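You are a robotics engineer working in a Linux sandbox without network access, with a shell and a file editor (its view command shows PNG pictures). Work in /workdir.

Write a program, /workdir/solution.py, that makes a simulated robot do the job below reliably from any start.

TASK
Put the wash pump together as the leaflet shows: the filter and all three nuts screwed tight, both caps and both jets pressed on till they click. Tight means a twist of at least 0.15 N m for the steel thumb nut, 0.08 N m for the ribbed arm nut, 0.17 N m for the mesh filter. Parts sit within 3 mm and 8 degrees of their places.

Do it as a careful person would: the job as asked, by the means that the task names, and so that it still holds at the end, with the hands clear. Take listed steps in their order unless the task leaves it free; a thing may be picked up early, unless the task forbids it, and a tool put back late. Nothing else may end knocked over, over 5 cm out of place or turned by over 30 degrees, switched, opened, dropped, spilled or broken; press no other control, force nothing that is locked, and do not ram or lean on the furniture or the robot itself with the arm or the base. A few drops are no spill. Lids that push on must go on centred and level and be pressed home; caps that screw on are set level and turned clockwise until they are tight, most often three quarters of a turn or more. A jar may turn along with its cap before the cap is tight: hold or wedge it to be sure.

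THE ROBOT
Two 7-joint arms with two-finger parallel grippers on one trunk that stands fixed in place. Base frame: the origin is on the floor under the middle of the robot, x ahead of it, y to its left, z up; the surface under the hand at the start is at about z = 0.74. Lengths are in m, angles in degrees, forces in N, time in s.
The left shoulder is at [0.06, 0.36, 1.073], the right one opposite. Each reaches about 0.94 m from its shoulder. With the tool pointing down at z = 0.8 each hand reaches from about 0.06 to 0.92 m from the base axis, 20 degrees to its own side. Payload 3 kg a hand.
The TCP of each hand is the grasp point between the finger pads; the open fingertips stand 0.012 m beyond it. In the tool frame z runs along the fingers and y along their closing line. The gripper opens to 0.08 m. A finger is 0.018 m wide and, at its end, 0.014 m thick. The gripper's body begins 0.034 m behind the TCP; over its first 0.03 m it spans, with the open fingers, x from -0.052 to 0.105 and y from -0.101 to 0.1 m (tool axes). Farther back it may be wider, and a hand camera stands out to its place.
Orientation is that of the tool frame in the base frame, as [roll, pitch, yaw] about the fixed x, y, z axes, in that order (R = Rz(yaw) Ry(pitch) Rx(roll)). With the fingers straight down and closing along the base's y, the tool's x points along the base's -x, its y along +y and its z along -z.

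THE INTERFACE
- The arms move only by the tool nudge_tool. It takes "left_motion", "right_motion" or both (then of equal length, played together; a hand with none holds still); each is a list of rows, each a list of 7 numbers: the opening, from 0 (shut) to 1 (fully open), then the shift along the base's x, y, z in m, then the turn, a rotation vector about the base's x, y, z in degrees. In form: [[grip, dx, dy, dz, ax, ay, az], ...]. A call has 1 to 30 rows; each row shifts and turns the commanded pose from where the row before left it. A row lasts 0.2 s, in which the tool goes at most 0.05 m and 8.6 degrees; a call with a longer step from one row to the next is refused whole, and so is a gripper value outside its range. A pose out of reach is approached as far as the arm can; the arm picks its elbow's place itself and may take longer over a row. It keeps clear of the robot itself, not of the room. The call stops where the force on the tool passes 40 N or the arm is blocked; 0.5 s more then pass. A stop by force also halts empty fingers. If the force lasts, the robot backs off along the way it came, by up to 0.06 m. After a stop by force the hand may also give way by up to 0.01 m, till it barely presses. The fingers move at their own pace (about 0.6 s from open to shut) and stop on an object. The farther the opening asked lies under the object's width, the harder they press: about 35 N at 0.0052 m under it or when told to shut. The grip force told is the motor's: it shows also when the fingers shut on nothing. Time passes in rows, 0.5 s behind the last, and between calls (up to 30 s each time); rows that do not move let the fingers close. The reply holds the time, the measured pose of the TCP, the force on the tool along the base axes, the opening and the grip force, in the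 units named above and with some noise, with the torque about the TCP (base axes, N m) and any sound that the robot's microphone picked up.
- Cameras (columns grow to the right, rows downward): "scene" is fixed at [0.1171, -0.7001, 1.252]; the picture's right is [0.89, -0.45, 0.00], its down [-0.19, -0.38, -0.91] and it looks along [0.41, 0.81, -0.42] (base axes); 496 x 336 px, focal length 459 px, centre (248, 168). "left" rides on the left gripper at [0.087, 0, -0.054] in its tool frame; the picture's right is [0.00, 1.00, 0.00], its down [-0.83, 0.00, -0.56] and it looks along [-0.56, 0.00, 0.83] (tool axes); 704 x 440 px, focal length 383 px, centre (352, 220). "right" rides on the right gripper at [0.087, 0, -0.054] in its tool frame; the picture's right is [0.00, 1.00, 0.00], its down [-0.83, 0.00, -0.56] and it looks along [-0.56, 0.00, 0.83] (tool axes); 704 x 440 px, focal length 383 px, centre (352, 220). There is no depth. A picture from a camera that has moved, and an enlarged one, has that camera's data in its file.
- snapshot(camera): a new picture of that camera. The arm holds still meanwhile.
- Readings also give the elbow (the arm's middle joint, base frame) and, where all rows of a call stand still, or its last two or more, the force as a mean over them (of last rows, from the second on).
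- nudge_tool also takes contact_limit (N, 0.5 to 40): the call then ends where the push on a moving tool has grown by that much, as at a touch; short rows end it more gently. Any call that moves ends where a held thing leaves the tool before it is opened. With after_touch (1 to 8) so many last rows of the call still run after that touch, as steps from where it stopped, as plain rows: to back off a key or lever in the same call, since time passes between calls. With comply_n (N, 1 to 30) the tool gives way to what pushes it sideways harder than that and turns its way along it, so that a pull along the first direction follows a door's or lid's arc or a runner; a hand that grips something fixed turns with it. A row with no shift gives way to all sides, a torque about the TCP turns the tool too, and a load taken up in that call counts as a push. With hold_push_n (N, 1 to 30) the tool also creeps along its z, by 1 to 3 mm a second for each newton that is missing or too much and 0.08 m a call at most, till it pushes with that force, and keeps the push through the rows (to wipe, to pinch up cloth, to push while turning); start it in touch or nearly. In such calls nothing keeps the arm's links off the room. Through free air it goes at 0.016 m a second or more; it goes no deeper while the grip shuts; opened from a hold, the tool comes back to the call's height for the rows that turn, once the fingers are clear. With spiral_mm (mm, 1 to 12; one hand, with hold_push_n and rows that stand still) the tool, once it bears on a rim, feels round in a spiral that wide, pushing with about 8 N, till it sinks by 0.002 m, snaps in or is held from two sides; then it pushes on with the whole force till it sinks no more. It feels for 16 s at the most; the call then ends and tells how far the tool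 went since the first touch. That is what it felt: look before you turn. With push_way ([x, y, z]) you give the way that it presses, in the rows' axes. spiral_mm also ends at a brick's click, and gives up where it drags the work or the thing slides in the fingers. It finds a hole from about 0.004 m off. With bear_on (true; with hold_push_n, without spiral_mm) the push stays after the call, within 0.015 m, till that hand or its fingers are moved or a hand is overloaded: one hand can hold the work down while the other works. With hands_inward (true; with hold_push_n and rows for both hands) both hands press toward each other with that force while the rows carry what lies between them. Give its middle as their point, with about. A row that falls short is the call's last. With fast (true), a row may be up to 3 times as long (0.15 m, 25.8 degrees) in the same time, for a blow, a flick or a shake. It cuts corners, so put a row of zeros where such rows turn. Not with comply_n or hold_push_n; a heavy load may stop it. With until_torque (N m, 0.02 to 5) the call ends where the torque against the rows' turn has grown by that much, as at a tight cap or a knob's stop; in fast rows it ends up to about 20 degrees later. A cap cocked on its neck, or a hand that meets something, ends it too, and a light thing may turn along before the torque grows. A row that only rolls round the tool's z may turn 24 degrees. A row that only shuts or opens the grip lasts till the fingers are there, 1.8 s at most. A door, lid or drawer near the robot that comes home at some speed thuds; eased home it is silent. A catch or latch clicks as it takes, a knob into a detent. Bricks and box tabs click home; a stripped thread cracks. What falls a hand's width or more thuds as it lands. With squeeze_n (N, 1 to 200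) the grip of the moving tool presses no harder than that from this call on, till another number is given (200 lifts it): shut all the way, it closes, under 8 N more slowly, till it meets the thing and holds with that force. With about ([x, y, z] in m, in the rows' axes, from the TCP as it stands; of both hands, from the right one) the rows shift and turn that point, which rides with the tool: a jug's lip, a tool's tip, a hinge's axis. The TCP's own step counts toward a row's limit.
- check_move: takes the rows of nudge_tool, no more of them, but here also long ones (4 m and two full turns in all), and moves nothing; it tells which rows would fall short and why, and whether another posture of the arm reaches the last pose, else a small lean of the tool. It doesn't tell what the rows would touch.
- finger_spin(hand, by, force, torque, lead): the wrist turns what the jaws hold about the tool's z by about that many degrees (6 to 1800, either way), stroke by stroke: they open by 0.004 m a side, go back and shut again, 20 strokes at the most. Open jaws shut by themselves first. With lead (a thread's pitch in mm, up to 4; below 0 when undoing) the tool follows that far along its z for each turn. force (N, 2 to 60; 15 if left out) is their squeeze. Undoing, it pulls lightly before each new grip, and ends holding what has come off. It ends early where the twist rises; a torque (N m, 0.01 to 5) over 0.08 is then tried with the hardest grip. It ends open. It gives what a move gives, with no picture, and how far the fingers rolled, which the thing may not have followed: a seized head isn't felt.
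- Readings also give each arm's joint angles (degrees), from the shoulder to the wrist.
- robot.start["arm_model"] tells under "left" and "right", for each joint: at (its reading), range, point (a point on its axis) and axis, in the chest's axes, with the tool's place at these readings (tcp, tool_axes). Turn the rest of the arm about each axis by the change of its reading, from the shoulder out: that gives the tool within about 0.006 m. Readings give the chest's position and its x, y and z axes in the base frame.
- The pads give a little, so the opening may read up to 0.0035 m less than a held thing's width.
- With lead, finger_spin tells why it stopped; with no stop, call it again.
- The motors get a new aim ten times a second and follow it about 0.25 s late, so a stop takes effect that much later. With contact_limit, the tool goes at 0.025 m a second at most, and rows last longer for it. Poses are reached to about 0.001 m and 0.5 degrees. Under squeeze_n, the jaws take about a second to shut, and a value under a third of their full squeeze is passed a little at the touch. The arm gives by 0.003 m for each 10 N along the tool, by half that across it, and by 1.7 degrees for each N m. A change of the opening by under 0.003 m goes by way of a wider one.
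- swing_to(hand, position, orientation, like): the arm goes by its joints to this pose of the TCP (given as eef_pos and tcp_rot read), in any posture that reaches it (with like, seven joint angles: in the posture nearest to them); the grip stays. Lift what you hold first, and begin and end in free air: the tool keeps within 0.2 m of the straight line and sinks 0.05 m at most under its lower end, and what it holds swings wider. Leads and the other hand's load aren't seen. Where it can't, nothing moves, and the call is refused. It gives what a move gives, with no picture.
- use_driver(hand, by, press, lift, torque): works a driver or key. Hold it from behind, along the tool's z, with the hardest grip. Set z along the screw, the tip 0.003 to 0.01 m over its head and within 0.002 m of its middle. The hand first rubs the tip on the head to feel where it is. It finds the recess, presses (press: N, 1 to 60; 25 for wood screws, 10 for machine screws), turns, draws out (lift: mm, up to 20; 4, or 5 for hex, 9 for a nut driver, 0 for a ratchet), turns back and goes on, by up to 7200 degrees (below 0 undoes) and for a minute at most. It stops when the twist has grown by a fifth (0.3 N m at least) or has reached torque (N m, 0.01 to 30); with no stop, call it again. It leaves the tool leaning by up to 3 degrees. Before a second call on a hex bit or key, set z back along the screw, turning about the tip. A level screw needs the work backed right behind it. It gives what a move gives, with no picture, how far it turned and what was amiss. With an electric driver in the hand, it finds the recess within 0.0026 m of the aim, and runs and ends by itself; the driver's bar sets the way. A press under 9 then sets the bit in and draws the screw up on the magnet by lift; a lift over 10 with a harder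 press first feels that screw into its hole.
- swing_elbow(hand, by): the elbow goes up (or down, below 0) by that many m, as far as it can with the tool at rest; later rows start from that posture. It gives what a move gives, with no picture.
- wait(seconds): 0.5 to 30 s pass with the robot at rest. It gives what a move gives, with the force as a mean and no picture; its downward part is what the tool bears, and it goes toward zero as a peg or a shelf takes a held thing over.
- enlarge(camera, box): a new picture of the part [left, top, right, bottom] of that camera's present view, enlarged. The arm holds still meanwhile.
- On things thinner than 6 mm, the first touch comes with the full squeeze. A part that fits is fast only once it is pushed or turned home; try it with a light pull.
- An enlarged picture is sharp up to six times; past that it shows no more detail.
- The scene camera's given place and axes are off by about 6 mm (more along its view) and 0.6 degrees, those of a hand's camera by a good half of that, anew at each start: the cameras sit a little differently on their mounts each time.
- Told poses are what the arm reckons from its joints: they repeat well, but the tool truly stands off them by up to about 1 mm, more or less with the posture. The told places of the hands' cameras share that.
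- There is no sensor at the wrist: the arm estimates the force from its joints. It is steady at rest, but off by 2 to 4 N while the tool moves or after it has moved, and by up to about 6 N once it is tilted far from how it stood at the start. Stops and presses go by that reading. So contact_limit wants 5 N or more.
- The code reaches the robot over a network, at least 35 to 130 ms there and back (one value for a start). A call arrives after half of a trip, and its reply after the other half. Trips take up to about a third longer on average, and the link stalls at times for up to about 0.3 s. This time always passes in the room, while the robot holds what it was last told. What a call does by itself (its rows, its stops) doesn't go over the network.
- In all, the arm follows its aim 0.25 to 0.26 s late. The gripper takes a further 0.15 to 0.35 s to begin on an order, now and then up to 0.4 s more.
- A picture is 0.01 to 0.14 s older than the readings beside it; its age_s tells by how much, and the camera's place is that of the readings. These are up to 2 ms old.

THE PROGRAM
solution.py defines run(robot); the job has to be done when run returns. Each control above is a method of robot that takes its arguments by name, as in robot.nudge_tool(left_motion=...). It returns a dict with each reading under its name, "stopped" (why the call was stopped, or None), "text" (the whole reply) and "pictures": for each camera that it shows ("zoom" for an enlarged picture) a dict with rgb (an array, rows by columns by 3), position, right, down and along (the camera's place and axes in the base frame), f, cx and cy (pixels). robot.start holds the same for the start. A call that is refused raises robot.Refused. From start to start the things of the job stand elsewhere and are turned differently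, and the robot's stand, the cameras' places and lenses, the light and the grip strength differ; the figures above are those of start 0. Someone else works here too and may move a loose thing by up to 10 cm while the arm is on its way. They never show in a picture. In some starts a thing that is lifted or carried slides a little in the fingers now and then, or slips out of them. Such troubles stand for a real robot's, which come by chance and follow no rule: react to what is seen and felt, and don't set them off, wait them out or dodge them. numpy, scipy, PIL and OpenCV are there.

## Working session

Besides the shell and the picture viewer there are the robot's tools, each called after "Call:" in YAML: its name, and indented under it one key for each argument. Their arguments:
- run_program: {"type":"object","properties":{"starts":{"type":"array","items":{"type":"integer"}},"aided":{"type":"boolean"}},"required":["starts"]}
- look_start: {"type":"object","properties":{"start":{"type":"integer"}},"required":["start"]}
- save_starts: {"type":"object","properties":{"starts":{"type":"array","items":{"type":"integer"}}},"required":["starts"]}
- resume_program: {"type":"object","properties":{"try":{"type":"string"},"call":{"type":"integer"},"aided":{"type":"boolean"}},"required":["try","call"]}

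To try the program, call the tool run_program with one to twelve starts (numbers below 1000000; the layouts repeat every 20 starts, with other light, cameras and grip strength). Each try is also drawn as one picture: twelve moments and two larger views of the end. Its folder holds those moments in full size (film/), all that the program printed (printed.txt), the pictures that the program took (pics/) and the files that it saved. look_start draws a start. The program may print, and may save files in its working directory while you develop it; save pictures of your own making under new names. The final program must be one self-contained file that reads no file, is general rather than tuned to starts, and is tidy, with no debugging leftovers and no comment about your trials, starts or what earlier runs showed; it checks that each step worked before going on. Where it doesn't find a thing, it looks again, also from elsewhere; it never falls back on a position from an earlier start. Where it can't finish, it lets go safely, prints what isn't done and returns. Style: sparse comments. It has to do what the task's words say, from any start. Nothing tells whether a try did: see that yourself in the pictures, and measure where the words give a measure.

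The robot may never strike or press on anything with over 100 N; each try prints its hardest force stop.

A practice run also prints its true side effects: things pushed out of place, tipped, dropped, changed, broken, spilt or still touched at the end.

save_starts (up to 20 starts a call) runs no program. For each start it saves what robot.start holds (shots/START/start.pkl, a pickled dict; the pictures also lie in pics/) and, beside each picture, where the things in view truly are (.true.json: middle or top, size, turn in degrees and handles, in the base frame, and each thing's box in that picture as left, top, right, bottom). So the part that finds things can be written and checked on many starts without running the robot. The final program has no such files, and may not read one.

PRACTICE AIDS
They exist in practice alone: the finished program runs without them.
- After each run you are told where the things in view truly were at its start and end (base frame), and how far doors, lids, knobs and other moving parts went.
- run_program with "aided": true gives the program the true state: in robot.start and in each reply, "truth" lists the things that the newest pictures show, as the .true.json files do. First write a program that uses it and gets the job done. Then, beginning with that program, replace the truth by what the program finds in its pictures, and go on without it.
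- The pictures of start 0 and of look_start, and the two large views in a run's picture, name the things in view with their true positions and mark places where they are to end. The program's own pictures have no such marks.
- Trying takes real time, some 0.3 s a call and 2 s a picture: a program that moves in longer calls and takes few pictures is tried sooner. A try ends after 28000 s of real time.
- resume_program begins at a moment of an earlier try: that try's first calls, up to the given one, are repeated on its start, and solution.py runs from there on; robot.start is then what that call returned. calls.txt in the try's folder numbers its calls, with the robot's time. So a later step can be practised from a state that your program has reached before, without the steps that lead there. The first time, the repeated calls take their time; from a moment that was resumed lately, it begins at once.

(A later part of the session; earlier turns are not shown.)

View /workdir/runs/023_start0/film.png

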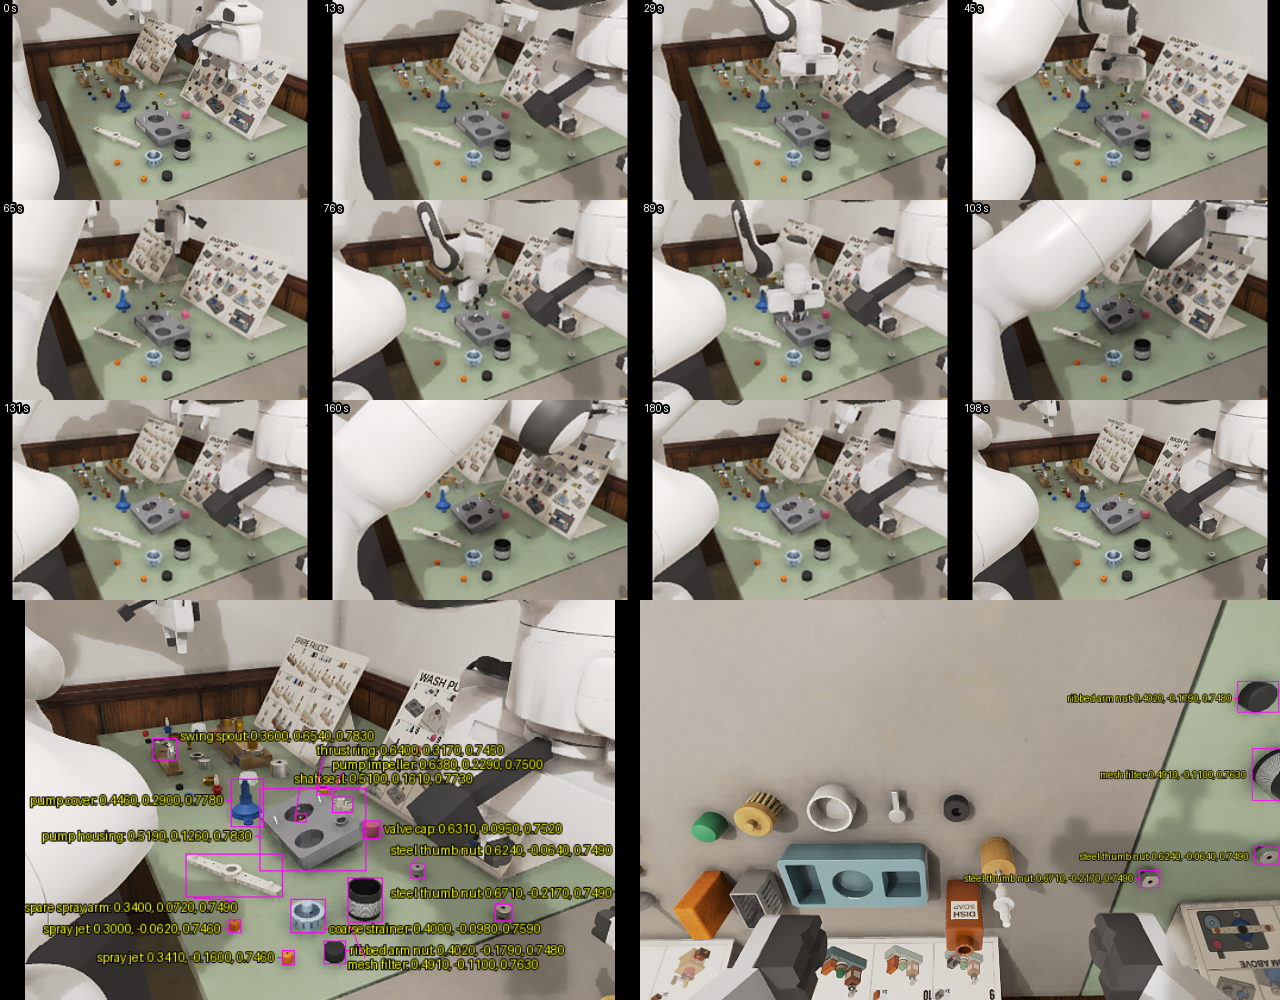

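```bash
cd /workdir && ls runs/023_start0/film | head -20; grep -n -A3 "^ *5[89]\b" runs/023_start0/calls.txt | cut -c1-300 | head; sed -n '/pick arm nut/,$p' runs/023_start2/log.txt | tail -32 | cut -c1-280
```

```text
00_0s.png
01_13s.png
02_29s.png
03_45s.png
04_65s.png
05_76s.png
06_89s.png
07_103s.png
08_131s.png
09_160s.png
10_180s.png
11_198s.png
58:58 85.7 s nudge_tool
59:59 89.1 s nudge_tool
60-60 90.5 s nudge_tool
61-61 93.4 s nudge_tool
62-62 93.5 s snapshot

Traceback (most recent call last):
  File "solution.py", line 1380, in run
    try: _run(robot)
         ~~~~^^^^^^^
  File "solution.py", line 1281, in run
    Job(robot).run()
    ~~~~~~~~~~~~~~^^
  File "solution.py", line 1274, in run
    while self.todo and self.do(self.todo[0]):
                        ~~~~~~~^^^^^^^^^^^^^^
  File "solution.py", line 1371, in do
    ok = _do(s, step)
  File "solution.py", line 1270, in do
    self.recover(step)
    ~~~~~~~~~~~~^^^^^^
  File "solution.py", line 1257, in recover
    self.put_down(step)
    ~~~~~~~~~~~~~^^^^^^
  File "solution.py", line 1354, in g
    try: r = f(s, *a, **k)
             ~^^^^^^^^^^^^
  File "solution.py", line 1119, in put_down
    self.travel(self.carrying(spot.place + [0, 0, 12], yaw))
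    ~~~~~~~~~~~^^^^^^^^^^^^^^^^^^^^^^^^^^^^^^^^^^^^^^^^^^^^^
  File "solution.py", line 845, in travel
    self.go(start)
    ~~~~~~~^^^^^^^
  File "solution.py", line 858, in go
    raise Trouble("the arm does not reach")
<run_path>.Trouble: the arm does not reach
```

View /workdir/runs/023_start2/film.png

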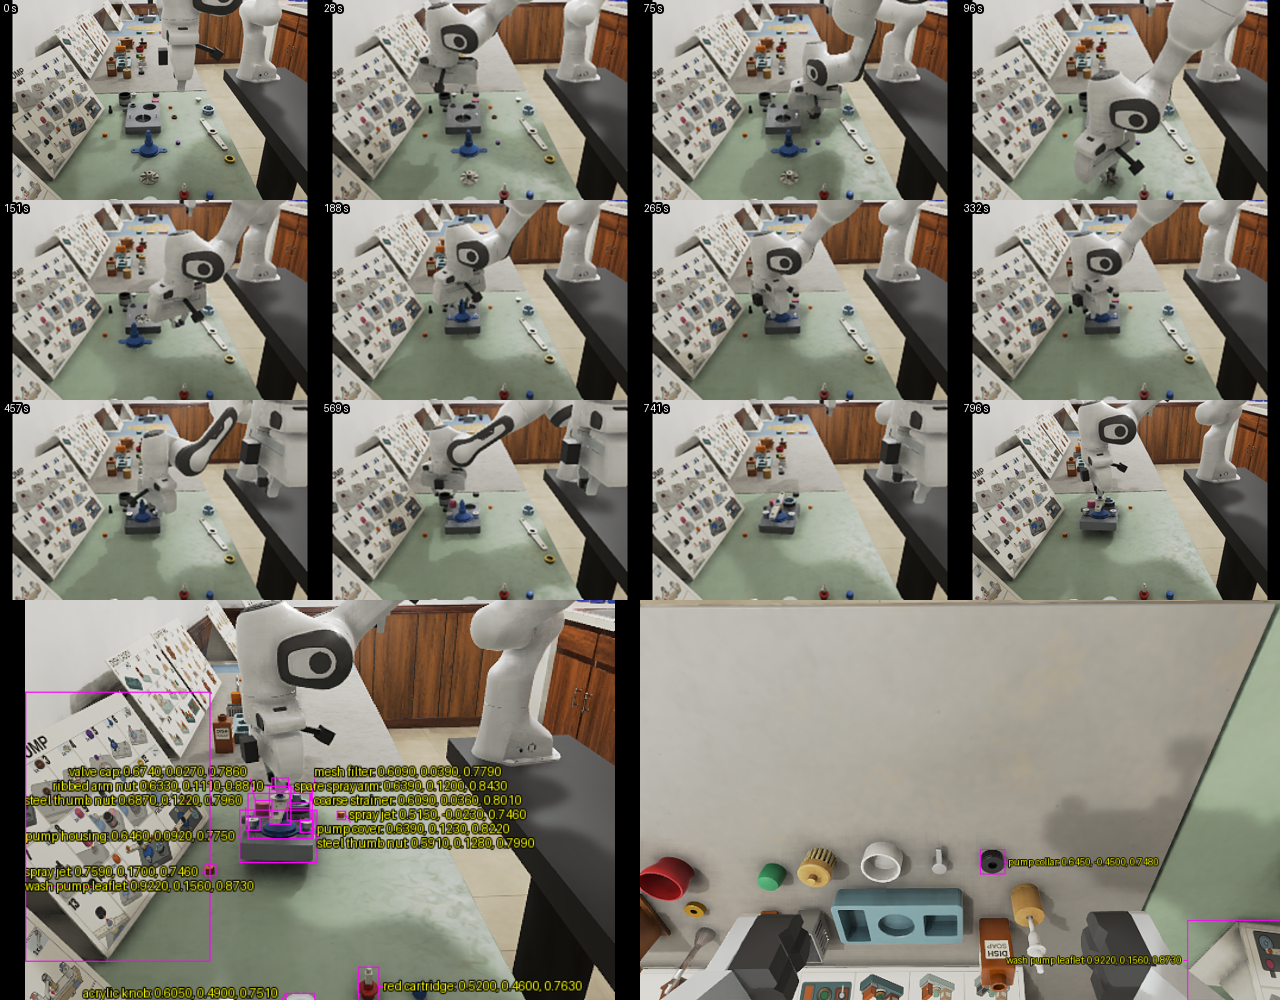

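```bash
cd /workdir && tac runs/023_start2/log.txt | sed '/insert arm nut/q' | tac | grep -v "^  File\|^    [a-zA-Z~]" | cut -c1-250 | head -50
```

```text
 488 t751 insert arm nut
 489 t752     l nudge 4  (572.60 -152.70 885.40 | -0.10 0.10 -90.0) gap 29.4/13 [0.0, -2.2, 1.1] [0.09, 0.01, 0.01]  
 490 t756     l nudge 15  (641.30 102.60 888.10 | -0.26 0.12 20.7) gap 29.4/13 [2.7, -1.2, 2.2] [-0.03, 0.12, 0.04]  
 491 t756     fit#238 housing (629.26 68.84 739.11 | 0.28 -0.18 -101.9) 0.53  TRUE(635 67 740 yaw -100 tilt 0)
 492 t757     l nudge 2  (637.30 103.60 883.90 | -0.27 -0.42 21.1) gap 29.4/12 [1.1, -0.9, 1.1] [-0.02, 0.15, 0.09]  
 493 t758     l nudge 1 {'contact_limit': 15} (637.50 103.80 876.90 | -0.26 -0.42 21.2) gap 29.4/12 [0.6, -0.8, -0.5] [0.03, 0.06, 0.09]  
 494 t758     fit#239 housing (633.38 68.78 739.70 | -0.49 -0.02 -99.7) 0.43  TRUE(635 67 740 yaw -100 tilt 0)
 494 t758 check_grasp
 495 t758     fit#240 arm nut (-0.64 1.12 -16.66 | 0.06 0.94 90.0) 0.67 (636.62 104.54 860.23 | -0.55 0.47 111.2) TRUE(635 103 862 yaw 147 tilt 0)
 495 t758     fit#241 arm nut (0.19 0.69 -18.02 | 0.07 1.80 90.0) 0.44 (637.56 104.43 858.88 | -0.85 1.28 111.2) TRUE(635 103 862 yaw 147 tilt 0)
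 495 t758     fit#242 arm nut (-0.67 0.78 -19.79 | 0.22 0.22 90.0) 0.24 (636.74 104.20 857.10 | -0.14 -0.14 111.2) TRUE(635 103 862 yaw 147 tilt 0)
 495 t758   grasp (-0.13 0.00 -17.00 | 0.20 0.10 90.0) seen (-0.50 1.06 -16.78 | 0.11 0.84 90.0)
 496 t759     l nudge 2  (639.60 104.30 865.00 | -0.27 -0.42 21.1) gap 29.4/13 [0.5, -2.6, 1.0] [0.23, 0.13, 0.02]  
 497 t761     l nudge 6 {'contact_limit': 6} (640.30 104.40 860.20 | -0.27 -0.42 21.1) gap 29.4/13 [0.6, -2.3, 2.4] [0.1, 0.06, 0.05] stopped in row 6 (left hand): the force on the tool changed by as much as was asked; the c 
 498 t762     l nudge 2  (639.90 104.30 877.70 | -0.27 -0.42 21.1) gap 29.4/13 [1.1, -2.7, 0.3] [0.22, 0.23, -0.06]  
 499 t762     fit#243 housing (633.48 68.22 739.69 | -0.14 -0.28 -101.4) 0.64  TRUE(635 67 740 yaw -100 tilt 0)
 499 t762 check_grasp
 500 t762     fit#244 arm nut (-0.69 1.13 -16.64 | 0.12 0.88 90.0) 0.70 (638.97 105.03 861.05 | -0.47 0.44 111.1) TRUE(637 104 863 yaw 147 tilt 0)
 500 t762     fit#245 arm nut (-0.39 1.10 -16.85 | 0.09 0.78 90.0) 0.69 (639.26 105.11 860.84 | -0.46 0.33 111.1) TRUE(637 104 863 yaw 147 tilt 0)
 500 t762     fit#246 arm nut (-1.29 0.91 -19.84 | 0.14 0.58 90.0) 0.23 (638.52 104.59 857.84 | -0.34 0.17 111.1) TRUE(637 104 863 yaw 147 tilt 0)
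 500 t762   grasp (-0.13 0.00 -17.00 | 0.20 0.10 90.0) seen (-0.50 1.06 -16.78 | 0.11 0.84 90.0)
 501 t763     l nudge 2  (640.30 104.20 865.20 | 0.19 0.07 21.1) gap 29.4/13 [1.5, -0.9, 2.5] [0.03, 0.19, 0.09]  
 502 t765     l nudge 6 {'contact_limit': 6} (640.80 103.10 860.30 | 0.28 0.11 21.1) gap 29.4/13 [-0.2, 0.3, 1.6] [-0.08, 0.05, 0.02] stopped in row 5 (left hand): the force on the tool changed by as much as was asked; the c 
 503 t770     l nudge 3 {'hold_push_n': 8, 'spiral_mm': 3} (640.80 103.10 858.60 | -0.42 0.27 21.0) gap 29.5/13 [1.1, -1.2, -0.4] [0.08, 0.09, -0.03] stopped in row 3 (left hand): it sank and bears again, or is held from two sides; the comm ['the lef
 504 t772     l nudge 2 {'contact_limit': 6} (640.70 103.00 858.50 | -0.39 0.17 21.0) gap 29.4/13 [0.9, -0.8, 2.4] [0.07, 0.14, -0.03] stopped in row 2 (left hand): the force on the tool changed by as much as was asked; the c 
 505 t773     l nudge 2  (640.50 103.70 878.00 | -0.48 0.14 21.0) gap 29.5/13 [0.3, -0.7, -1.0] [-0.01, 0.02, 0.01]  
 506 t773     fit#247 housing (630.73 72.56 737.56 | -0.32 0.17 -100.9) 0.33  TRUE(633 76 740 yaw -98 tilt 0)
 506 t773     fit#248 housing (630.21 77.45 739.21 | -0.12 -0.01 -100.6) 0.54  TRUE(633 76 740 yaw -98 tilt 0)
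 506 t773 check_grasp
 507 t773     fit#249 arm nut (-1.81 1.21 -15.72 | 0.19 -0.80 90.0) 0.63 (638.34 104.05 862.29 | -0.01 -0.54 111.0) TRUE(637 103 863 yaw 149 tilt 3)
 507 t773     fit#250 arm nut (-0.64 1.14 -17.14 | 0.13 0.11 90.0) 0.56 (639.45 104.39 860.85 | -0.40 0.29 111.0) TRUE(637 103 863 yaw 149 tilt 3)
 507 t773     fit#251 arm nut (-0.01 0.26 -20.14 | 0.17 0.90 90.0) 0.21 (640.35 103.77 857.86 | -0.64 1.03 111.0) TRUE(637 103 863 yaw 149 tilt 3)
 507 t773   grasp (-1.44 0.14 -15.94 | 0.28 -1.54 90.0) seen (-1.81 1.21 -15.72 | 0.19 -0.80 90.0)
 508 t774     l nudge 2  (639.10 113.30 863.40 | -1.00 1.22 21.0) gap 29.5/13 [1.2, -1.1, 0.9] [0.06, 0.26, -0.06]  
 509 t776     l nudge 6 {'contact_limit': 6} (640.50 113.00 859.10 | -1.06 1.09 21.0) gap 29.4/13 [5.4, -3.6, -0.3] [0.09, 0.26, 0.1] stopped in row 5 (left hand): the force on the tool changed by as much as was asked; the c 
 510 t793     l nudge 3 {'hold_push_n': 8, 'spiral_mm': 4} (639.00 112.40 856.50 | -0.76 1.64 18.6) gap 29.3/12 [2.5, -2.0, 6.7] [0.07, 0.17, -0.04]  ['the left tool went since the first touch: [-0.0013, -0.0005, -0.0022]']
 511 t794     l nudge 2 {'contact_limit': 6} (638.70 112.80 856.60 | -0.76 1.64 18.6) gap 29.3/12 [1.0, -0.3, 0.7] [0.05, 0.05, -0.02] stopped in row 2 (left hand): the force on the tool changed by as much as was asked; the c 
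 512 t795     l nudge 2  (638.40 113.70 871.10 | -0.45 1.64 18.6) gap 29.8/14 [0.8, -0.7, -10.9] [0.11, 0.13, -0.01]  
 512 t795   ! insert Trouble('the arm does not reach')
 512 t795 put_down arm nut
 513 t796     l nudge 2  (639.20 113.20 888.00 | -0.51 1.52 18.6) gap 29.6/14 [-0.4, 0.0, -1.5] [-0.15, 0.04, -0.04]  
 513 t796   ! put_down Trouble('the arm does not reach')
 513 t796 Traceback (most recent call last):
           ~~~~~~~~~~~~~^^^^^^
             ~^^^^^^^^^^^^
<run_path>.Trouble: the arm does not reach

During handling of the above exception, another exception occurred:

Traceback (most recent call last):
```

```bash
cd /workdir && sed -n '/insert filter/,/insert strainer/p' runs/023_start2/log.txt | cut -c1-230 | head -48
```

```text
 349 t571 insert filter
 350 t572     r nudge 3  (707.20 -76.70 861.30 | 0.00 0.00 68.4) gap 51.0/15 [-0.9, -0.8, -1.3] [-0.05, 0.0, 0.14]  
 351 t574     r nudge 9  (602.50 15.40 916.30 | -0.19 0.23 129.5) gap 51.0/16 [-1.6, -2.4, -0.8] [0.16, -0.01, 0.11]  
 352 t574     fit#159 housing (626.49 70.68 740.73 | 0.11 0.13 -90.2) 0.69  TRUE(627 70 740 yaw -90 tilt 0)
 353 t576     r nudge 3  (601.90 15.90 861.80 | 0.10 -0.43 130.0) gap 51.0/16 [-0.4, 0.7, 0.8] [-0.27, 0.02, 0.19]  
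 354 t578     r nudge 1 {'contact_limit': 15} (602.00 16.00 830.80 | 0.03 -0.50 130.0) gap 51.0/15 [-0.8, -0.1, -0.3] [-0.1, 0.02, 0.27]  
 355 t578     fit#160 housing (626.50 70.31 740.81 | -0.08 0.14 -90.2) 0.62  TRUE(627 70 740 yaw -90 tilt 0)
 355 t578 check_grasp
 356 t578     fit#161 filter (-0.26 -0.03 -44.48 | -0.05 -0.31 -68.4) 0.60 (602.58 15.85 786.33 | 0.29 -0.34 61.6) TRUE(603 16 785 yaw 121 tilt 0)
 356 t578     fit#162 filter (1.20 -0.25 -46.61 | 0.12 -1.53 -68.4) 0.31 (601.82 17.10 784.19 | 1.12 0.58 61.6) TRUE(603 16 785 yaw 121 tilt 0)
 356 t578     fit#163 filter (-0.97 0.03 -47.18 | -0.01 0.04 -68.4) 0.31 (603.01 15.26 783.62 | 0.00 -0.54 61.6) TRUE(603 16 785 yaw 121 tilt 0)
 356 t578   grasp (-0.43 0.00 -44.65 | -0.00 0.00 -68.4) seen (-0.15 0.04 -44.55 | -0.03 -0.29 -68.4)
 357 t579     r nudge 2  (601.60 15.30 818.40 | 0.10 -0.43 130.0) gap 51.0/15 [-1.3, 0.1, -1.3] [-0.1, 0.05, 0.13]  
 358 t582     r nudge 11 {'contact_limit': 6} (602.10 15.90 798.10 | 0.08 0.06 130.0) gap 51.0/15 [-2.5, -0.6, 0.5] [-0.31, -0.11, 0.17]  
 358 t582   depth 12.6
 359 t585     r nudge 17  (602.80 15.40 796.20 | 0.02 -0.10 10.0) gap 51.0/15 [-0.1, -0.9, -3.6] [-0.12, 0.03, 0.1]  
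 360 t587     r nudge 1  (602.80 15.80 797.40 | 0.02 -0.10 9.6) gap 58.0/0 [0.4, -1.3, -1.4] [-0.02, 0.08, 0.11]  
 360 t587 inspect filter filter
 361 t588     r nudge 2  (602.00 15.50 843.60 | 0.02 -0.10 9.6) gap 58.0/0 [-1.1, -2.2, -1.6] [0.09, -0.12, 0.24]  
 362 t588     fit#164 housing (626.34 70.41 740.57 | 0.06 0.05 -90.2) 0.80  TRUE(627 70 740 yaw -90 tilt 0)
 363 t588     fit#165 filter (602.13 15.53 751.73 | -0.02 0.12 -58.5) 0.66  TRUE(602 15 751 yaw 1 tilt 0)
 363 t588     fit#166 filter (602.12 15.53 751.75 | -0.01 0.12 -58.5) 0.66  TRUE(602 15 751 yaw 1 tilt 0)
 363 t588     fit#167 filter (601.89 15.48 753.99 | 0.12 -0.90 -58.5) 0.52  TRUE(602 15 751 yaw 1 tilt 0)
 363 t588     fit#168 filter (601.79 15.61 754.90 | -0.03 0.95 -58.5) 0.28  TRUE(602 15 751 yaw 1 tilt 0)
 363 t588   over 1.17
 363 t588 screw filter filter
 364 t591     r nudge 13  (602.50 16.00 833.50 | -0.29 -0.08 105.0) gap 58.0/0 [1.2, -1.0, -1.2] [0.07, 0.18, 0.14]  
 365 t593     r nudge 1 {'contact_limit': 15} (602.40 14.70 796.60 | -0.29 -0.08 104.9) gap 58.0/0 [-1.0, -1.7, -2.1] [0.09, -0.13, 0.08]  
 366 t597     r nudge 10 {'squeeze_n': 16} (602.40 15.80 796.70 | -0.17 -0.15 104.8) gap 57.8/0 [-1.6, -0.7, -2.0] [-0.03, -0.12, 0.24]  
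 367 t600     r nudge 10 {'squeeze_n': 16} (602.50 15.70 796.30 | -0.05 -0.22 104.7) gap 57.7/0 [-0.6, -0.4, -0.5] [-0.06, -0.04, 0.14]  
 368 t605     r nudge 10 {'squeeze_n': 16} (602.60 15.40 796.80 | -0.05 -0.22 104.8) gap 57.8/0 [-0.8, -1.6, -2.5] [-0.03, 0.01, 0.21]  
 369 t609     r nudge 10 {'squeeze_n': 16} (602.90 14.90 796.80 | -0.17 -0.15 105.0) gap 58.0/0 [-1.8, -1.0, 0.6] [-0.06, -0.21, 0.11]  
 370 t613     r nudge 10 {'squeeze_n': 16} (601.90 15.10 796.40 | -0.27 -0.17 104.6) gap 57.7/0 [-1.1, -1.2, -1.7] [-0.04, -0.03, 0.29]  
 370 t613 inspect filter filter
 371 t614     r nudge 2  (602.30 15.40 842.00 | -0.27 -0.17 104.6) gap 57.7/0 [0.2, -0.3, -2.9] [-0.09, 0.11, 0.16]  
 372 t614     fit#169 housing (627.16 72.44 740.07 | 0.45 -0.02 -90.5) 0.23  TRUE(635 67 740 yaw -100 tilt 0)
 372 t614     fit#170 housing (635.46 66.84 740.75 | -0.11 0.05 -99.8) 0.74  TRUE(635 67 740 yaw -100 tilt 0)
 373 t614     fit#171 filter (602.59 16.86 750.74 | -0.07 -0.09 -68.0) 0.60  TRUE(602 17 750 yaw -68 tilt 0)
 373 t614     fit#172 filter (602.59 16.85 750.75 | -0.07 -0.10 -68.0) 0.60  TRUE(602 17 750 yaw -68 tilt 0)
 373 t614     fit#173 filter (602.54 16.49 754.03 | -0.37 0.01 -68.0) 0.26  TRUE(602 17 750 yaw -68 tilt 0)
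 373 t614     fit#174 filter (602.60 16.45 756.76 | 0.06 -0.03 -68.0) 0.23  TRUE(602 17 750 yaw -68 tilt 0)
 373 t614   over -0.01
 373 t614 ok   filter r over -0.0 call 373 t614 real 1206
 374 t616     r nudge 6  (602.40 15.20 1043.80 | -0.27 -0.17 104.6) gap 57.7/0 [-1.4, -0.4, -2.5] [-0.13, -0.05, 0.22]  
 375 t620     r nudge 14  (380.00 -499.50 1058.90 | 0.10 0.00 0.0) gap 57.7/0 [-1.3, -0.8, -0.1] [-0.02, -0.05, 0.24]  
 375 t620 pick strainer strainer
 376 t623     l nudge 13  (365.00 26.50 868.40 | 0.20 0.09 -92.9) gap 28.1/0 [2.0, -1.6, 2.2] [0.12, 0.27, 0.08]  
 377 t623     fit#175 strainer (368.48 26.24 738.64 | -0.01 0.01 -0.0) 0.72  TRUE(368 28 740 yaw -49 tilt 0)
```

```bash
cd /workdir && python3 - <<'E'
import cv2,numpy as np
a=cv2.imread('runs/023_start0/film/06_89s.png'); print(a.shape)
b=cv2.imread('runs/023_start0/fits/020_housing.jpg'); c=cv2.imread('runs/023_start0/fits/021_seal.jpg')
h,w=a.shape[:2]; a=cv2.resize(a[int(h*.45):int(h*.75),int(w*.4):int(w*.72)],(704,440),interpolation=cv2.INTER_CUBIC)
d=cv2.imread('runs/023_start2/fits/239_housing.jpg')
cv2.imwrite('/tmp/m.png',np.vstack([np.hstack([a,b]),np.hstack([c,d])]))
E
grep -A12 "insert seal" runs/023_start2/log.txt | tail -3 | cut -c1-200; grep -B3 -A3 "depth" runs/023_start2/log.txt | grep -A1 "contact_limit': 6" | cut -c1-210
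```

```text
(400, 640, 3)
  54 t80     fit#23 seal (2.16 1.15 -17.18 | -0.35 -0.21 89.4) 0.56 (629.57 102.58 797.52 | -0.24 -0.09 55.0) TRUE(626 104 801 yaw -80 tilt 0)
  54 t80   grasp (0.63 0.03 -16.73 | -0.12 -0.43 89.4) seen (1.32 1.18 -16.33 | -0.37 -0.69 89.4)
  55 t81     l nudge 2  (627.20 104.30 804.20 | 0.22 0.33 -34.2) gap 21.1/8 [0.5, -0.5, 2.5] [0.08, 0.08, 0.07]  
  56 t85     l nudge 17 {'contact_limit': 6} (627.40 103.80 772.80 | 0.23 0.33 -34.3) gap 21.1/8 [1.8, -1.8, 2.5] [0.16, 0.27, 0.12]  
  56 t85   depth 17.3
--
  79 t110     l nudge 15 {'contact_limit': 6} (627.50 104.40 782.10 | -0.18 -0.26 -16.3) gap 15.1/17 [0.5, -3.1, 2.8] [-0.06, 0.16, 0.22]  
  79 t110   depth 19.9
--
 121 t162     l nudge 5 {'contact_limit': 6} (626.60 103.40 797.80 | 0.50 -0.40 -89.5) gap 14.0/26 [-0.3, -1.3, 1.7] [-0.01, 0.08, 0.04] stopped in row 5 (left hand): the force on the tool changed by as much as
 122 t165     l nudge 3 {'hold_push_n': 8, 'spiral_mm': 3} (626.30 103.10 793.20 | 0.40 -0.20 -89.4) gap 14.2/26 [0.5, -2.9, -1.9] [0.06, 0.1, 0.15] stopped in row 3 (left hand): it sank and bears again, or is 
 123 t166     l nudge 1 {'contact_limit': 6} (626.60 103.30 793.20 | 0.50 -0.09 -89.4) gap 14.0/26 [-2.8, -1.5, -2.6] [0.05, 0.06, 0.12]  
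 123 t166   depth 39.2
--
 146 t187     l nudge 12 {'contact_limit': 6} (629.20 103.10 822.90 | -0.23 0.32 -54.2) gap 17.3/26 [0.6, -1.3, 2.0] [0.21, 0.15, 0.15]  
 146 t187   depth 29.8
--
 185 t240     l nudge 6 {'contact_limit': 6} (675.20 105.30 799.60 | 0.00 -0.22 27.7) gap 22.7/26 [1.6, -4.3, 1.1] [0.17, 0.25, 0.11]  
 185 t240   depth 39.8
--
 242 t384     r nudge 6 {'contact_limit': 6} (579.60 105.50 799.50 | -0.19 0.12 -147.9) gap 22.7/26 [-1.0, -2.6, 0.5] [0.03, -0.04, 0.23] stopped in row 6 (right hand): the force on the tool changed by as much 
 242 t384   depth 40.2
--
 306 t523     l nudge 14 {'contact_limit': 6} (668.10 6.30 790.60 | -0.10 -0.00 -89.9) gap 9.1/16 [0.2, -1.1, 0.8] [-0.11, 0.12, 0.16]  
 306 t523   depth 13.0
--
 330 t553     r nudge 5 {'contact_limit': 6} (667.70 7.70 794.20 | 0.02 0.50 50.9) gap 30.2/27 [-2.4, 0.8, -0.8] [-0.19, -0.22, 0.21]  
 330 t553   depth 31.2
--
 358 t582     r nudge 11 {'contact_limit': 6} (602.10 15.90 798.10 | 0.08 0.06 130.0) gap 51.0/15 [-2.5, -0.6, 0.5] [-0.31, -0.11, 0.17]  
 358 t582   depth 12.6
--
 397 t640     l nudge 12 {'contact_limit': 6} (602.90 16.40 830.80 | -0.31 0.03 -77.3) gap 15.2/15 [-0.2, -1.9, -0.2] [-0.12, 0.06, 0.04] stopped in row 6 (left hand): the force on the tool changed by as much a
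 398 t649     l nudge 3 {'hold_push_n': 8, 'spiral_mm': 3} (602.40 14.10 813.10 | -0.05 -0.22 -76.3) gap 15.2/16 [0.6, 1.0, 2.6] [0.02, 0.18, 0.1] stopped in row 3 (left hand): it sank and bears again, or is he
 399 t649     l nudge 1 {'contact_limit': 6} (602.40 14.40 814.00 | -0.05 -0.22 -76.3) gap 15.2/15 [1.6, -0.2, 1.8] [0.06, 0.21, 0.03]  
 399 t649   depth 25.0
--
 425 t674     l nudge 20 {'contact_limit': 6} (642.50 98.70 848.80 | 0.37 -0.26 -98.7) gap 29.3/15 [2.4, -1.0, 2.3] [0.09, 0.23, 0.13] stopped in row 9 (left hand): the force on the tool changed by as much as w
 426 t680     l nudge 3 {'hold_push_n': 8, 'spiral_mm': 3} (641.60 97.90 821.80 | 0.24 -0.44 -98.7) gap 29.3/15 [-0.1, -1.9, 2.1] [0.04, 0.14, 0.19] stopped in row 3 (left hand): it sank and bears again, or is 
 427 t681     l nudge 1 {'contact_limit': 6} (641.70 97.90 821.80 | 0.24 -0.44 -98.7) gap 29.3/15 [0.2, -1.9, 0.8] [0.04, 0.16, 0.19]  
 427 t681   depth 39.3
--
 455 t707     l nudge 15 {'contact_limit': 6} (643.20 101.40 849.30 | 0.07 0.39 -100.4) gap 33.4/26 [0.5, -2.4, 2.0] [0.17, 0.09, 0.11] stopped in row 9 (left hand): the force on the tool changed by as much as 
 456 t712     l nudge 3 {'hold_push_n': 8, 'spiral_mm': 3} (641.60 99.60 833.20 | 0.28 -0.15 -100.7) gap 33.4/26 [1.3, -1.9, 4.0] [0.3, 0.21, 0.08] stopped in row 3 (left hand): it sank and bears again, or is h
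 457 t712     l nudge 1 {'contact_limit': 6} (641.60 99.50 833.20 | 0.26 -0.25 -100.7) gap 33.4/26 [1.4, -2.1, 2.9] [0.25, 0.18, 0.07]  
 457 t712   depth 48.6
```

View /tmp/m.png

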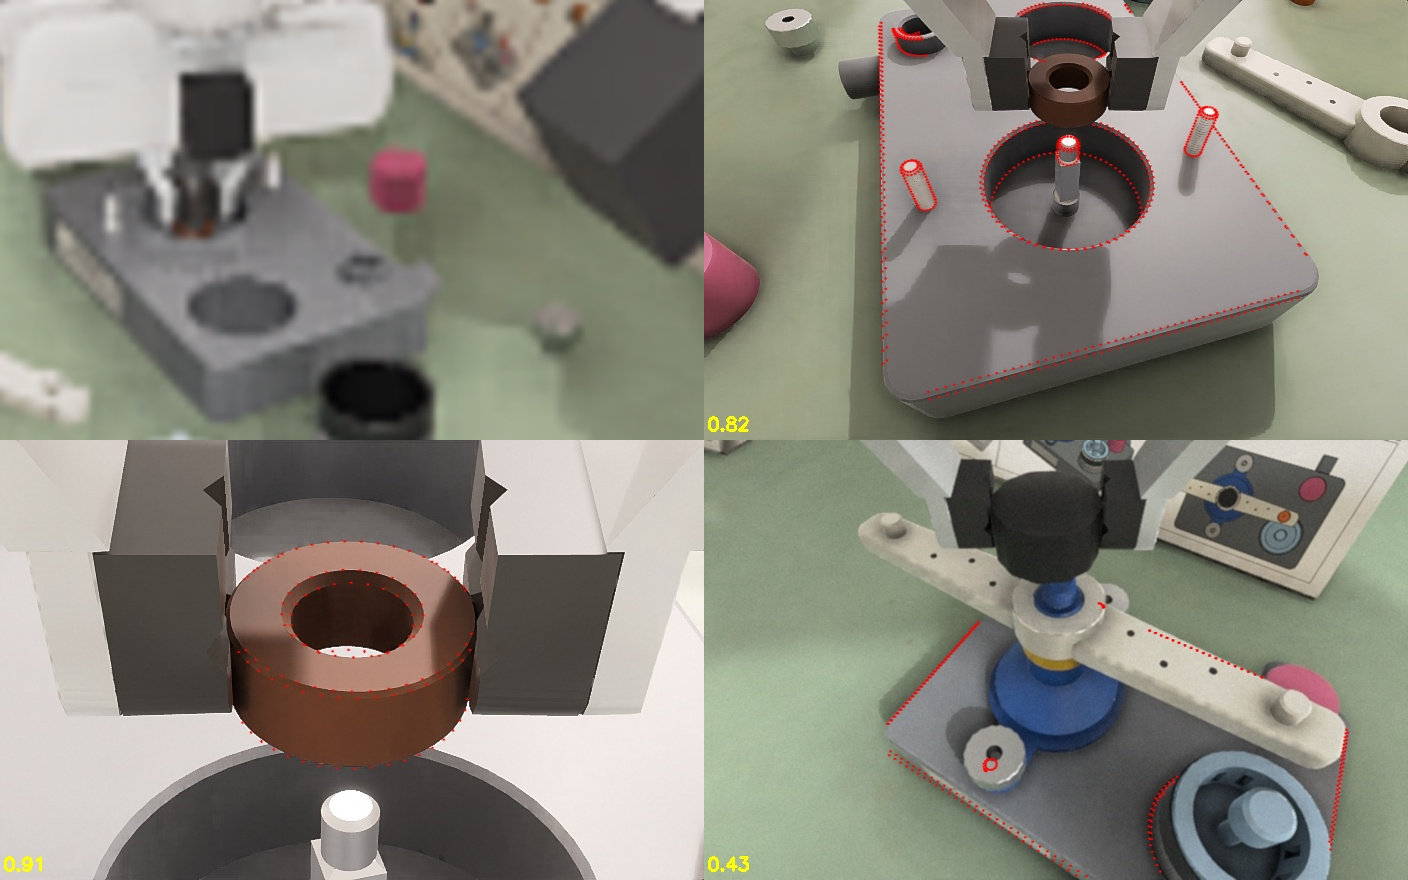

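```bash
cd /workdir && awk '/ pick /{print $3,$4,$5,$6} /  grasp /{print "   ",$0} /stopped in row/{print "      stop",$1, $6,$7,$8,$9,$10,$11,$12}' runs/023_start2/log.txt | cut -c1-140 | sed 's/ *[0-9]* t[0-9]*   grasp//' | head -75; sed -n '/pick seal/,/pick impeller/p' runs/023_start2/log.txt | grep "fit#" | cut -c1-170
```

```text
pick seal seal 
 (0.12 0.00 -14.91 | -0.10 0.10 89.4) seen (0.81 1.15 -14.51 | -0.34 -0.16 89.4)
 (0.63 0.03 -16.73 | -0.12 -0.43 89.4) seen (1.32 1.18 -16.33 | -0.37 -0.69 89.4)
pick impeller impeller 
 (0.90 0.00 -23.41 | -0.10 0.10 105.0) seen (0.97 1.08 -23.37 | -0.24 0.22 104.5)
 (0.90 0.00 -23.41 | -0.10 0.10 105.0) seen (0.97 1.08 -23.37 | -0.24 0.22 104.5)
pick impeller cap impeller
! pick Trouble('something has
pick impeller cap impeller
 (0.40 0.00 -14.47 | -0.20 0.20 61.2) seen (1.74 1.15 -15.33 | -0.21 -0.29 61.2)
 (1.70 0.04 -15.37 | -0.17 -0.21 61.2) seen (3.04 1.20 -16.23 | -0.18 -0.70 61.2)
      stop 116 {'contact_limit': 6} (627.10 104.30 798.60 | -0.00
 (1.70 0.04 -15.37 | -0.17 -0.21 61.2) seen (3.04 1.20 -16.23 | -0.18 -0.70 61.2)
      stop 121 {'contact_limit': 6} (626.60 103.40 797.80 | 0.50
      stop 122 {'hold_push_n': 8, 'spiral_mm': 3} (626.30 103.10 793.20
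pick cover cover 
 (-0.24 0.00 -54.43 | 0.20 -0.10 142.4) seen (-0.13 1.26 -54.33 | -0.12 -0.30 142.3)
 (-0.24 0.00 -54.43 | 0.20 -0.10 142.4) seen (-0.13 1.26 -54.33 | -0.12 -0.30 142.3)
pick thumb nut thumb
! pick Trouble('something has
pick thumb nut thumb
 (0.08 0.00 -20.41 | 0.20 0.20 97.9) seen (1.70 1.16 -21.23 | -0.04 -0.43 97.9)
 (0.77 0.00 -20.87 | 0.08 -0.05 97.9) seen (2.38 1.16 -21.69 | -0.17 -0.68 97.9)
pick thumb nut thumb
 (-0.32 0.00 -19.12 | -0.40 0.10 85.8) seen (0.50 -0.07 -19.45 | -0.31 -0.52 85.8)
 (-0.32 0.00 -19.12 | -0.40 0.10 85.8) seen (0.50 -0.07 -19.45 | -0.31 -0.52 85.8)
      stop 242 {'contact_limit': 6} (579.60 105.50 799.50 | -0.19
pick valve valve 
 (0.64 0.00 -38.53 | -0.10 -0.00 32.4) seen (0.64 1.06 -38.56 | -0.25 -0.12 32.4)
 (0.64 0.00 -38.53 | -0.10 -0.00 32.4) seen (0.64 1.06 -38.56 | -0.25 -0.12 32.4)
      stop 301 {'contact_limit': 6} (668.50 5.60 812.20 | 0.00
 (0.64 0.00 -38.53 | -0.10 -0.00 32.4) seen (0.64 1.06 -38.56 | -0.25 -0.12 32.4)
pick valve cap valve
 (0.34 0.00 -21.99 | -0.20 0.20 -74.7) seen (0.62 -0.02 -22.12 | -0.21 0.07 -74.7)
 (1.36 -0.09 -22.44 | -0.31 -0.30 -74.7) seen (1.64 -0.11 -22.57 | -0.32 -0.43 -74.7)
pick filter filter 
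 (-0.43 0.00 -44.65 | -0.00 0.00 -68.4) seen (-0.15 0.04 -44.55 | -0.03 -0.29 -68.4)
 (-0.43 0.00 -44.65 | -0.00 0.00 -68.4) seen (-0.15 0.04 -44.55 | -0.03 -0.29 -68.4)
pick strainer strainer 
 (0.31 0.00 -39.13 | -0.20 0.20 92.3) seen (0.78 1.09 -39.16 | -0.26 -0.20 92.3)
 (0.31 0.00 -39.13 | -0.20 0.20 92.3) seen (0.78 1.09 -39.16 | -0.26 -0.20 92.3)
      stop 392 {'contact_limit': 6} (603.00 15.70 831.30 | -0.30
 (0.31 0.00 -39.13 | -0.20 0.20 92.3) seen (0.78 1.09 -39.16 | -0.26 -0.20 92.3)
      stop 397 {'contact_limit': 6} (602.90 16.40 830.80 | -0.31
      stop 398 {'hold_push_n': 8, 'spiral_mm': 3} (602.40 14.10 813.10
pick thrust ring thrust
 (-0.76 0.00 -14.21 | 0.00 -0.30 51.8) seen (-0.20 1.17 -14.53 | -0.14 -0.55 51.8)
 (-0.76 0.00 -14.21 | 0.00 -0.30 51.8) seen (-0.20 1.17 -14.53 | -0.14 -0.55 51.8)
      stop 420 {'contact_limit': 6} (643.50 98.20 848.70 | 0.34
 (-0.76 0.00 -14.21 | 0.00 -0.30 51.8) seen (-0.20 1.17 -14.53 | -0.14 -0.55 51.8)
      stop 425 {'contact_limit': 6} (642.50 98.70 848.80 | 0.37
      stop 426 {'hold_push_n': 8, 'spiral_mm': 3} (641.60 97.90 821.80
pick spray arm spray
 (-0.14 0.00 -14.87 | -0.00 0.20 179.3) seen (-0.89 1.15 -14.82 | -0.17 0.35 179.3)
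 (-0.14 0.00 -14.87 | -0.00 0.20 179.3) seen (-0.89 1.15 -14.82 | -0.17 0.35 179.3)
      stop 450 {'contact_limit': 6} (644.10 101.80 849.20 | -0.53
 (-0.14 0.00 -14.87 | -0.00 0.20 179.3) seen (-0.89 1.15 -14.82 | -0.17 0.35 179.3)
      stop 455 {'contact_limit': 6} (643.20 101.40 849.30 | 0.07
      stop 456 {'hold_push_n': 8, 'spiral_mm': 3} (641.60 99.60 833.20
pick arm nut arm
! pick Trouble('something has
pick arm nut arm
 (-0.13 0.00 -17.00 | 0.20 0.10 90.0) seen (-0.50 1.06 -16.78 | 0.11 0.84 90.0)
 (-0.13 0.00 -17.00 | 0.20 0.10 90.0) seen (-0.50 1.06 -16.78 | 0.11 0.84 90.0)
      stop 497 {'contact_limit': 6} (640.30 104.40 860.20 | -0.27
 (-0.13 0.00 -17.00 | 0.20 0.10 90.0) seen (-0.50 1.06 -16.78 | 0.11 0.84 90.0)
      stop 502 {'contact_limit': 6} (640.80 103.10 860.30 | 0.28
      stop 503 {'hold_push_n': 8, 'spiral_mm': 3} (640.80 103.10 858.60
      stop 504 {'contact_limit': 6} (640.70 103.00 858.50 | -0.39
 (-1.44 0.14 -15.94 | 0.28 -1.54 90.0) seen (-1.81 1.21 -15.72 | 0.19 -0.80 90.0)
      stop 509 {'contact_limit': 6} (640.50 113.00 859.10 | -1.06
      stop 511 {'contact_limit': 6} (638.70 112.80 856.60 | -0.76
  41 t70     fit#15 seal (507.56 56.46 739.17 | 0.00 -0.00 -0.0) 0.81  TRUE(507 58 740 yaw -136 tilt 0)
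  43 t71     fit#16 seal (507.46 56.35 738.65 | 0.00 0.00 0.0) 0.92  TRUE(507 58 740 yaw -136 tilt 0)
  45 t73     fit#17 seal (507.62 56.45 738.59 | -0.00 0.01 -0.0) 0.94  TRUE(507 58 740 yaw -136 tilt 0)
  47 t75     fit#18 seal (0.81 1.15 -14.51 | -0.34 -0.16 89.4) 0.86 (508.68 55.78 738.99 | -0.26 0.24 -0.0) TRUE(508 58 741 yaw -135 tilt 1)
  50 t77     fit#19 housing (626.62 67.57 738.66 | -0.28 0.09 -91.2) 0.67  TRUE(626 70 740 yaw -90 tilt 0)
  53 t80     fit#20 housing (626.92 69.02 738.77 | -0.26 0.04 -91.5) 0.72  TRUE(626 70 740 yaw -90 tilt 0)
  54 t80     fit#21 seal (0.81 1.19 -15.98 | -0.37 -0.48 89.4) 0.82 (628.47 103.37 798.73 | -0.41 -0.30 55.0) TRUE(626 104 801 yaw -80 tilt 0)
  54 t80     fit#22 seal (1.32 1.18 -16.33 | -0.37 -0.69 89.4) 0.86 (628.89 103.08 798.38 | -0.53 -0.47 55.0) TRUE(626 104 801 yaw -80 tilt 0)
  54 t80     fit#23 seal (2.16 1.15 -17.18 | -0.35 -0.21 89.4) 0.56 (629.57 102.58 797.52 | -0.24 -0.09 55.0) TRUE(626 104 801 yaw -80 tilt 0)
  59 t88     fit#24 housing (627.24 69.13 738.67 | -0.26 -0.00 -91.3) 0.71  TRUE(626 70 740 yaw -90 tilt 0)
  60 t88     fit#25 seal (628.21 104.23 750.39 | -0.31 -0.19 55.2) 0.83  TRUE(626 105 752 yaw -80 tilt 0)
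  60 t88     fit#26 seal (628.23 104.22 750.41 | -0.38 -0.27 55.2) 0.78  TRUE(626 105 752 yaw -80 tilt 0)
  60 t88     fit#27 seal (628.14 104.25 755.81 | 0.04 0.04 55.2) 0.18  TRUE(626 105 752 yaw -80 tilt 0)
  60 t88     fit#28 seal (628.19 104.24 757.86 | 0.02 -0.01 55.2) 0.26  TRUE(626 105 752 yaw -80 tilt 0)
```

```bash
cd /workdir && grep -n "mount\|fit#.*housing" runs/023_start2/log.txt | head -16 | tail -12 | cut -c1-130; ls runs/023_start2/pics | head -40 | tr '\n' ' '; cat runs/023_start2/pics/$(ls runs/023_start2/pics | grep json | sed -n 12p) | head -c 700
```

```text
16:  16 t21     fit#5 housing (627.90 71.92 738.10 | 0.20 0.42 -90.1) 0.47  TRUE(626 70 740 yaw -90 tilt 0)
18:  18 t24     fit#6 housing (630.05 68.80 737.39 | -2.05 -0.11 -89.9) 0.37  TRUE(626 70 740 yaw -90 tilt 0)
20:  20 t26     fit#7 housing (630.24 66.12 737.33 | -0.04 -0.13 -90.1) 0.61  TRUE(626 70 740 yaw -90 tilt 0)
23:  23 t29     fit#8 housing (627.33 61.09 735.84 | -0.43 -0.10 -90.0) 0.65  TRUE(626 70 740 yaw -90 tilt 0)
26:  26 t32     fit#9 housing (621.58 63.41 735.28 | -0.56 0.26 -90.1) 0.62  TRUE(626 70 740 yaw -90 tilt 0)
27:  26 t32   mount [-4.01  1.08  4.16] [-0.39  0.18 -1.17]
31:  29 t41     fit#10 housing (623.08 64.90 743.91 | -0.50 0.27 -89.6) 0.68  TRUE(626 70 740 yaw -90 tilt 0)
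33:  31 t44     fit#11 housing (629.38 66.01 743.93 | -0.10 -0.19 -89.4) 0.62  TRUE(626 70 740 yaw -90 tilt 0)
35:  33 t46     fit#12 housing (629.75 66.99 743.39 | -0.20 -0.04 -89.5) 0.61  TRUE(626 70 740 yaw -90 tilt 0)
37:  35 t48     fit#13 housing (630.85 69.85 743.68 | 0.05 -0.13 -89.6) 0.60  TRUE(626 70 740 yaw -90 tilt 0)
39:  37 t50     fit#14 housing (628.31 73.81 743.44 | 0.39 -0.07 -89.6) 0.63  TRUE(626 70 740 yaw -90 tilt 0)
40:  37 t50   mount [ 0.92  4.05 -4.07] [ 0.3  -0.03 -0.1 ]
000_left.json 000_left.png 000_right.json 000_right.png 000_scene.json 000_scene.png 003_right.json 003_right.png 006_right.json 006_right.png 008_right.json 008_right.png 012_left.json 012_left.png 014_left.json 014_left.png 016_left.json 016_left.png 019_left.json 019_left.png 021_left.json 021_left.png 023_left.json 023_left.png 027_left.json 027_left.png 030_left.json 030_left.png 034_right.json 034_right.png 037_right.json 037_right.png 039_right.json 039_right.png 041_right.json 041_right.png 044_right.json 044_right.png 050_left.json 050_left.png {"position": [0.5427, 0.1571, 0.9447], "right": [0.8891, 0.4577, 0.0026], "down": [0.376, -0.7336, 0.5661], "along": [0.261, -0.5024, -0.8243], "f": 382.6, "cx": 352.0, "cy": 220.0, "age_s": 0.038}
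```

```bash
cd /workdir && python3 - <<'E'
import cv2,numpy as np,glob
f=[glob.glob('runs/023_start2/fits/%03d_*'%k)[0] for k in (5,6,19,21)]
im=[cv2.imread(x) for x in f]
cv2.imwrite('/tmp/m.png',np.vstack([np.hstack(im[:2]),np.hstack(im[2:])]))
E
```

```text
(no output)
```

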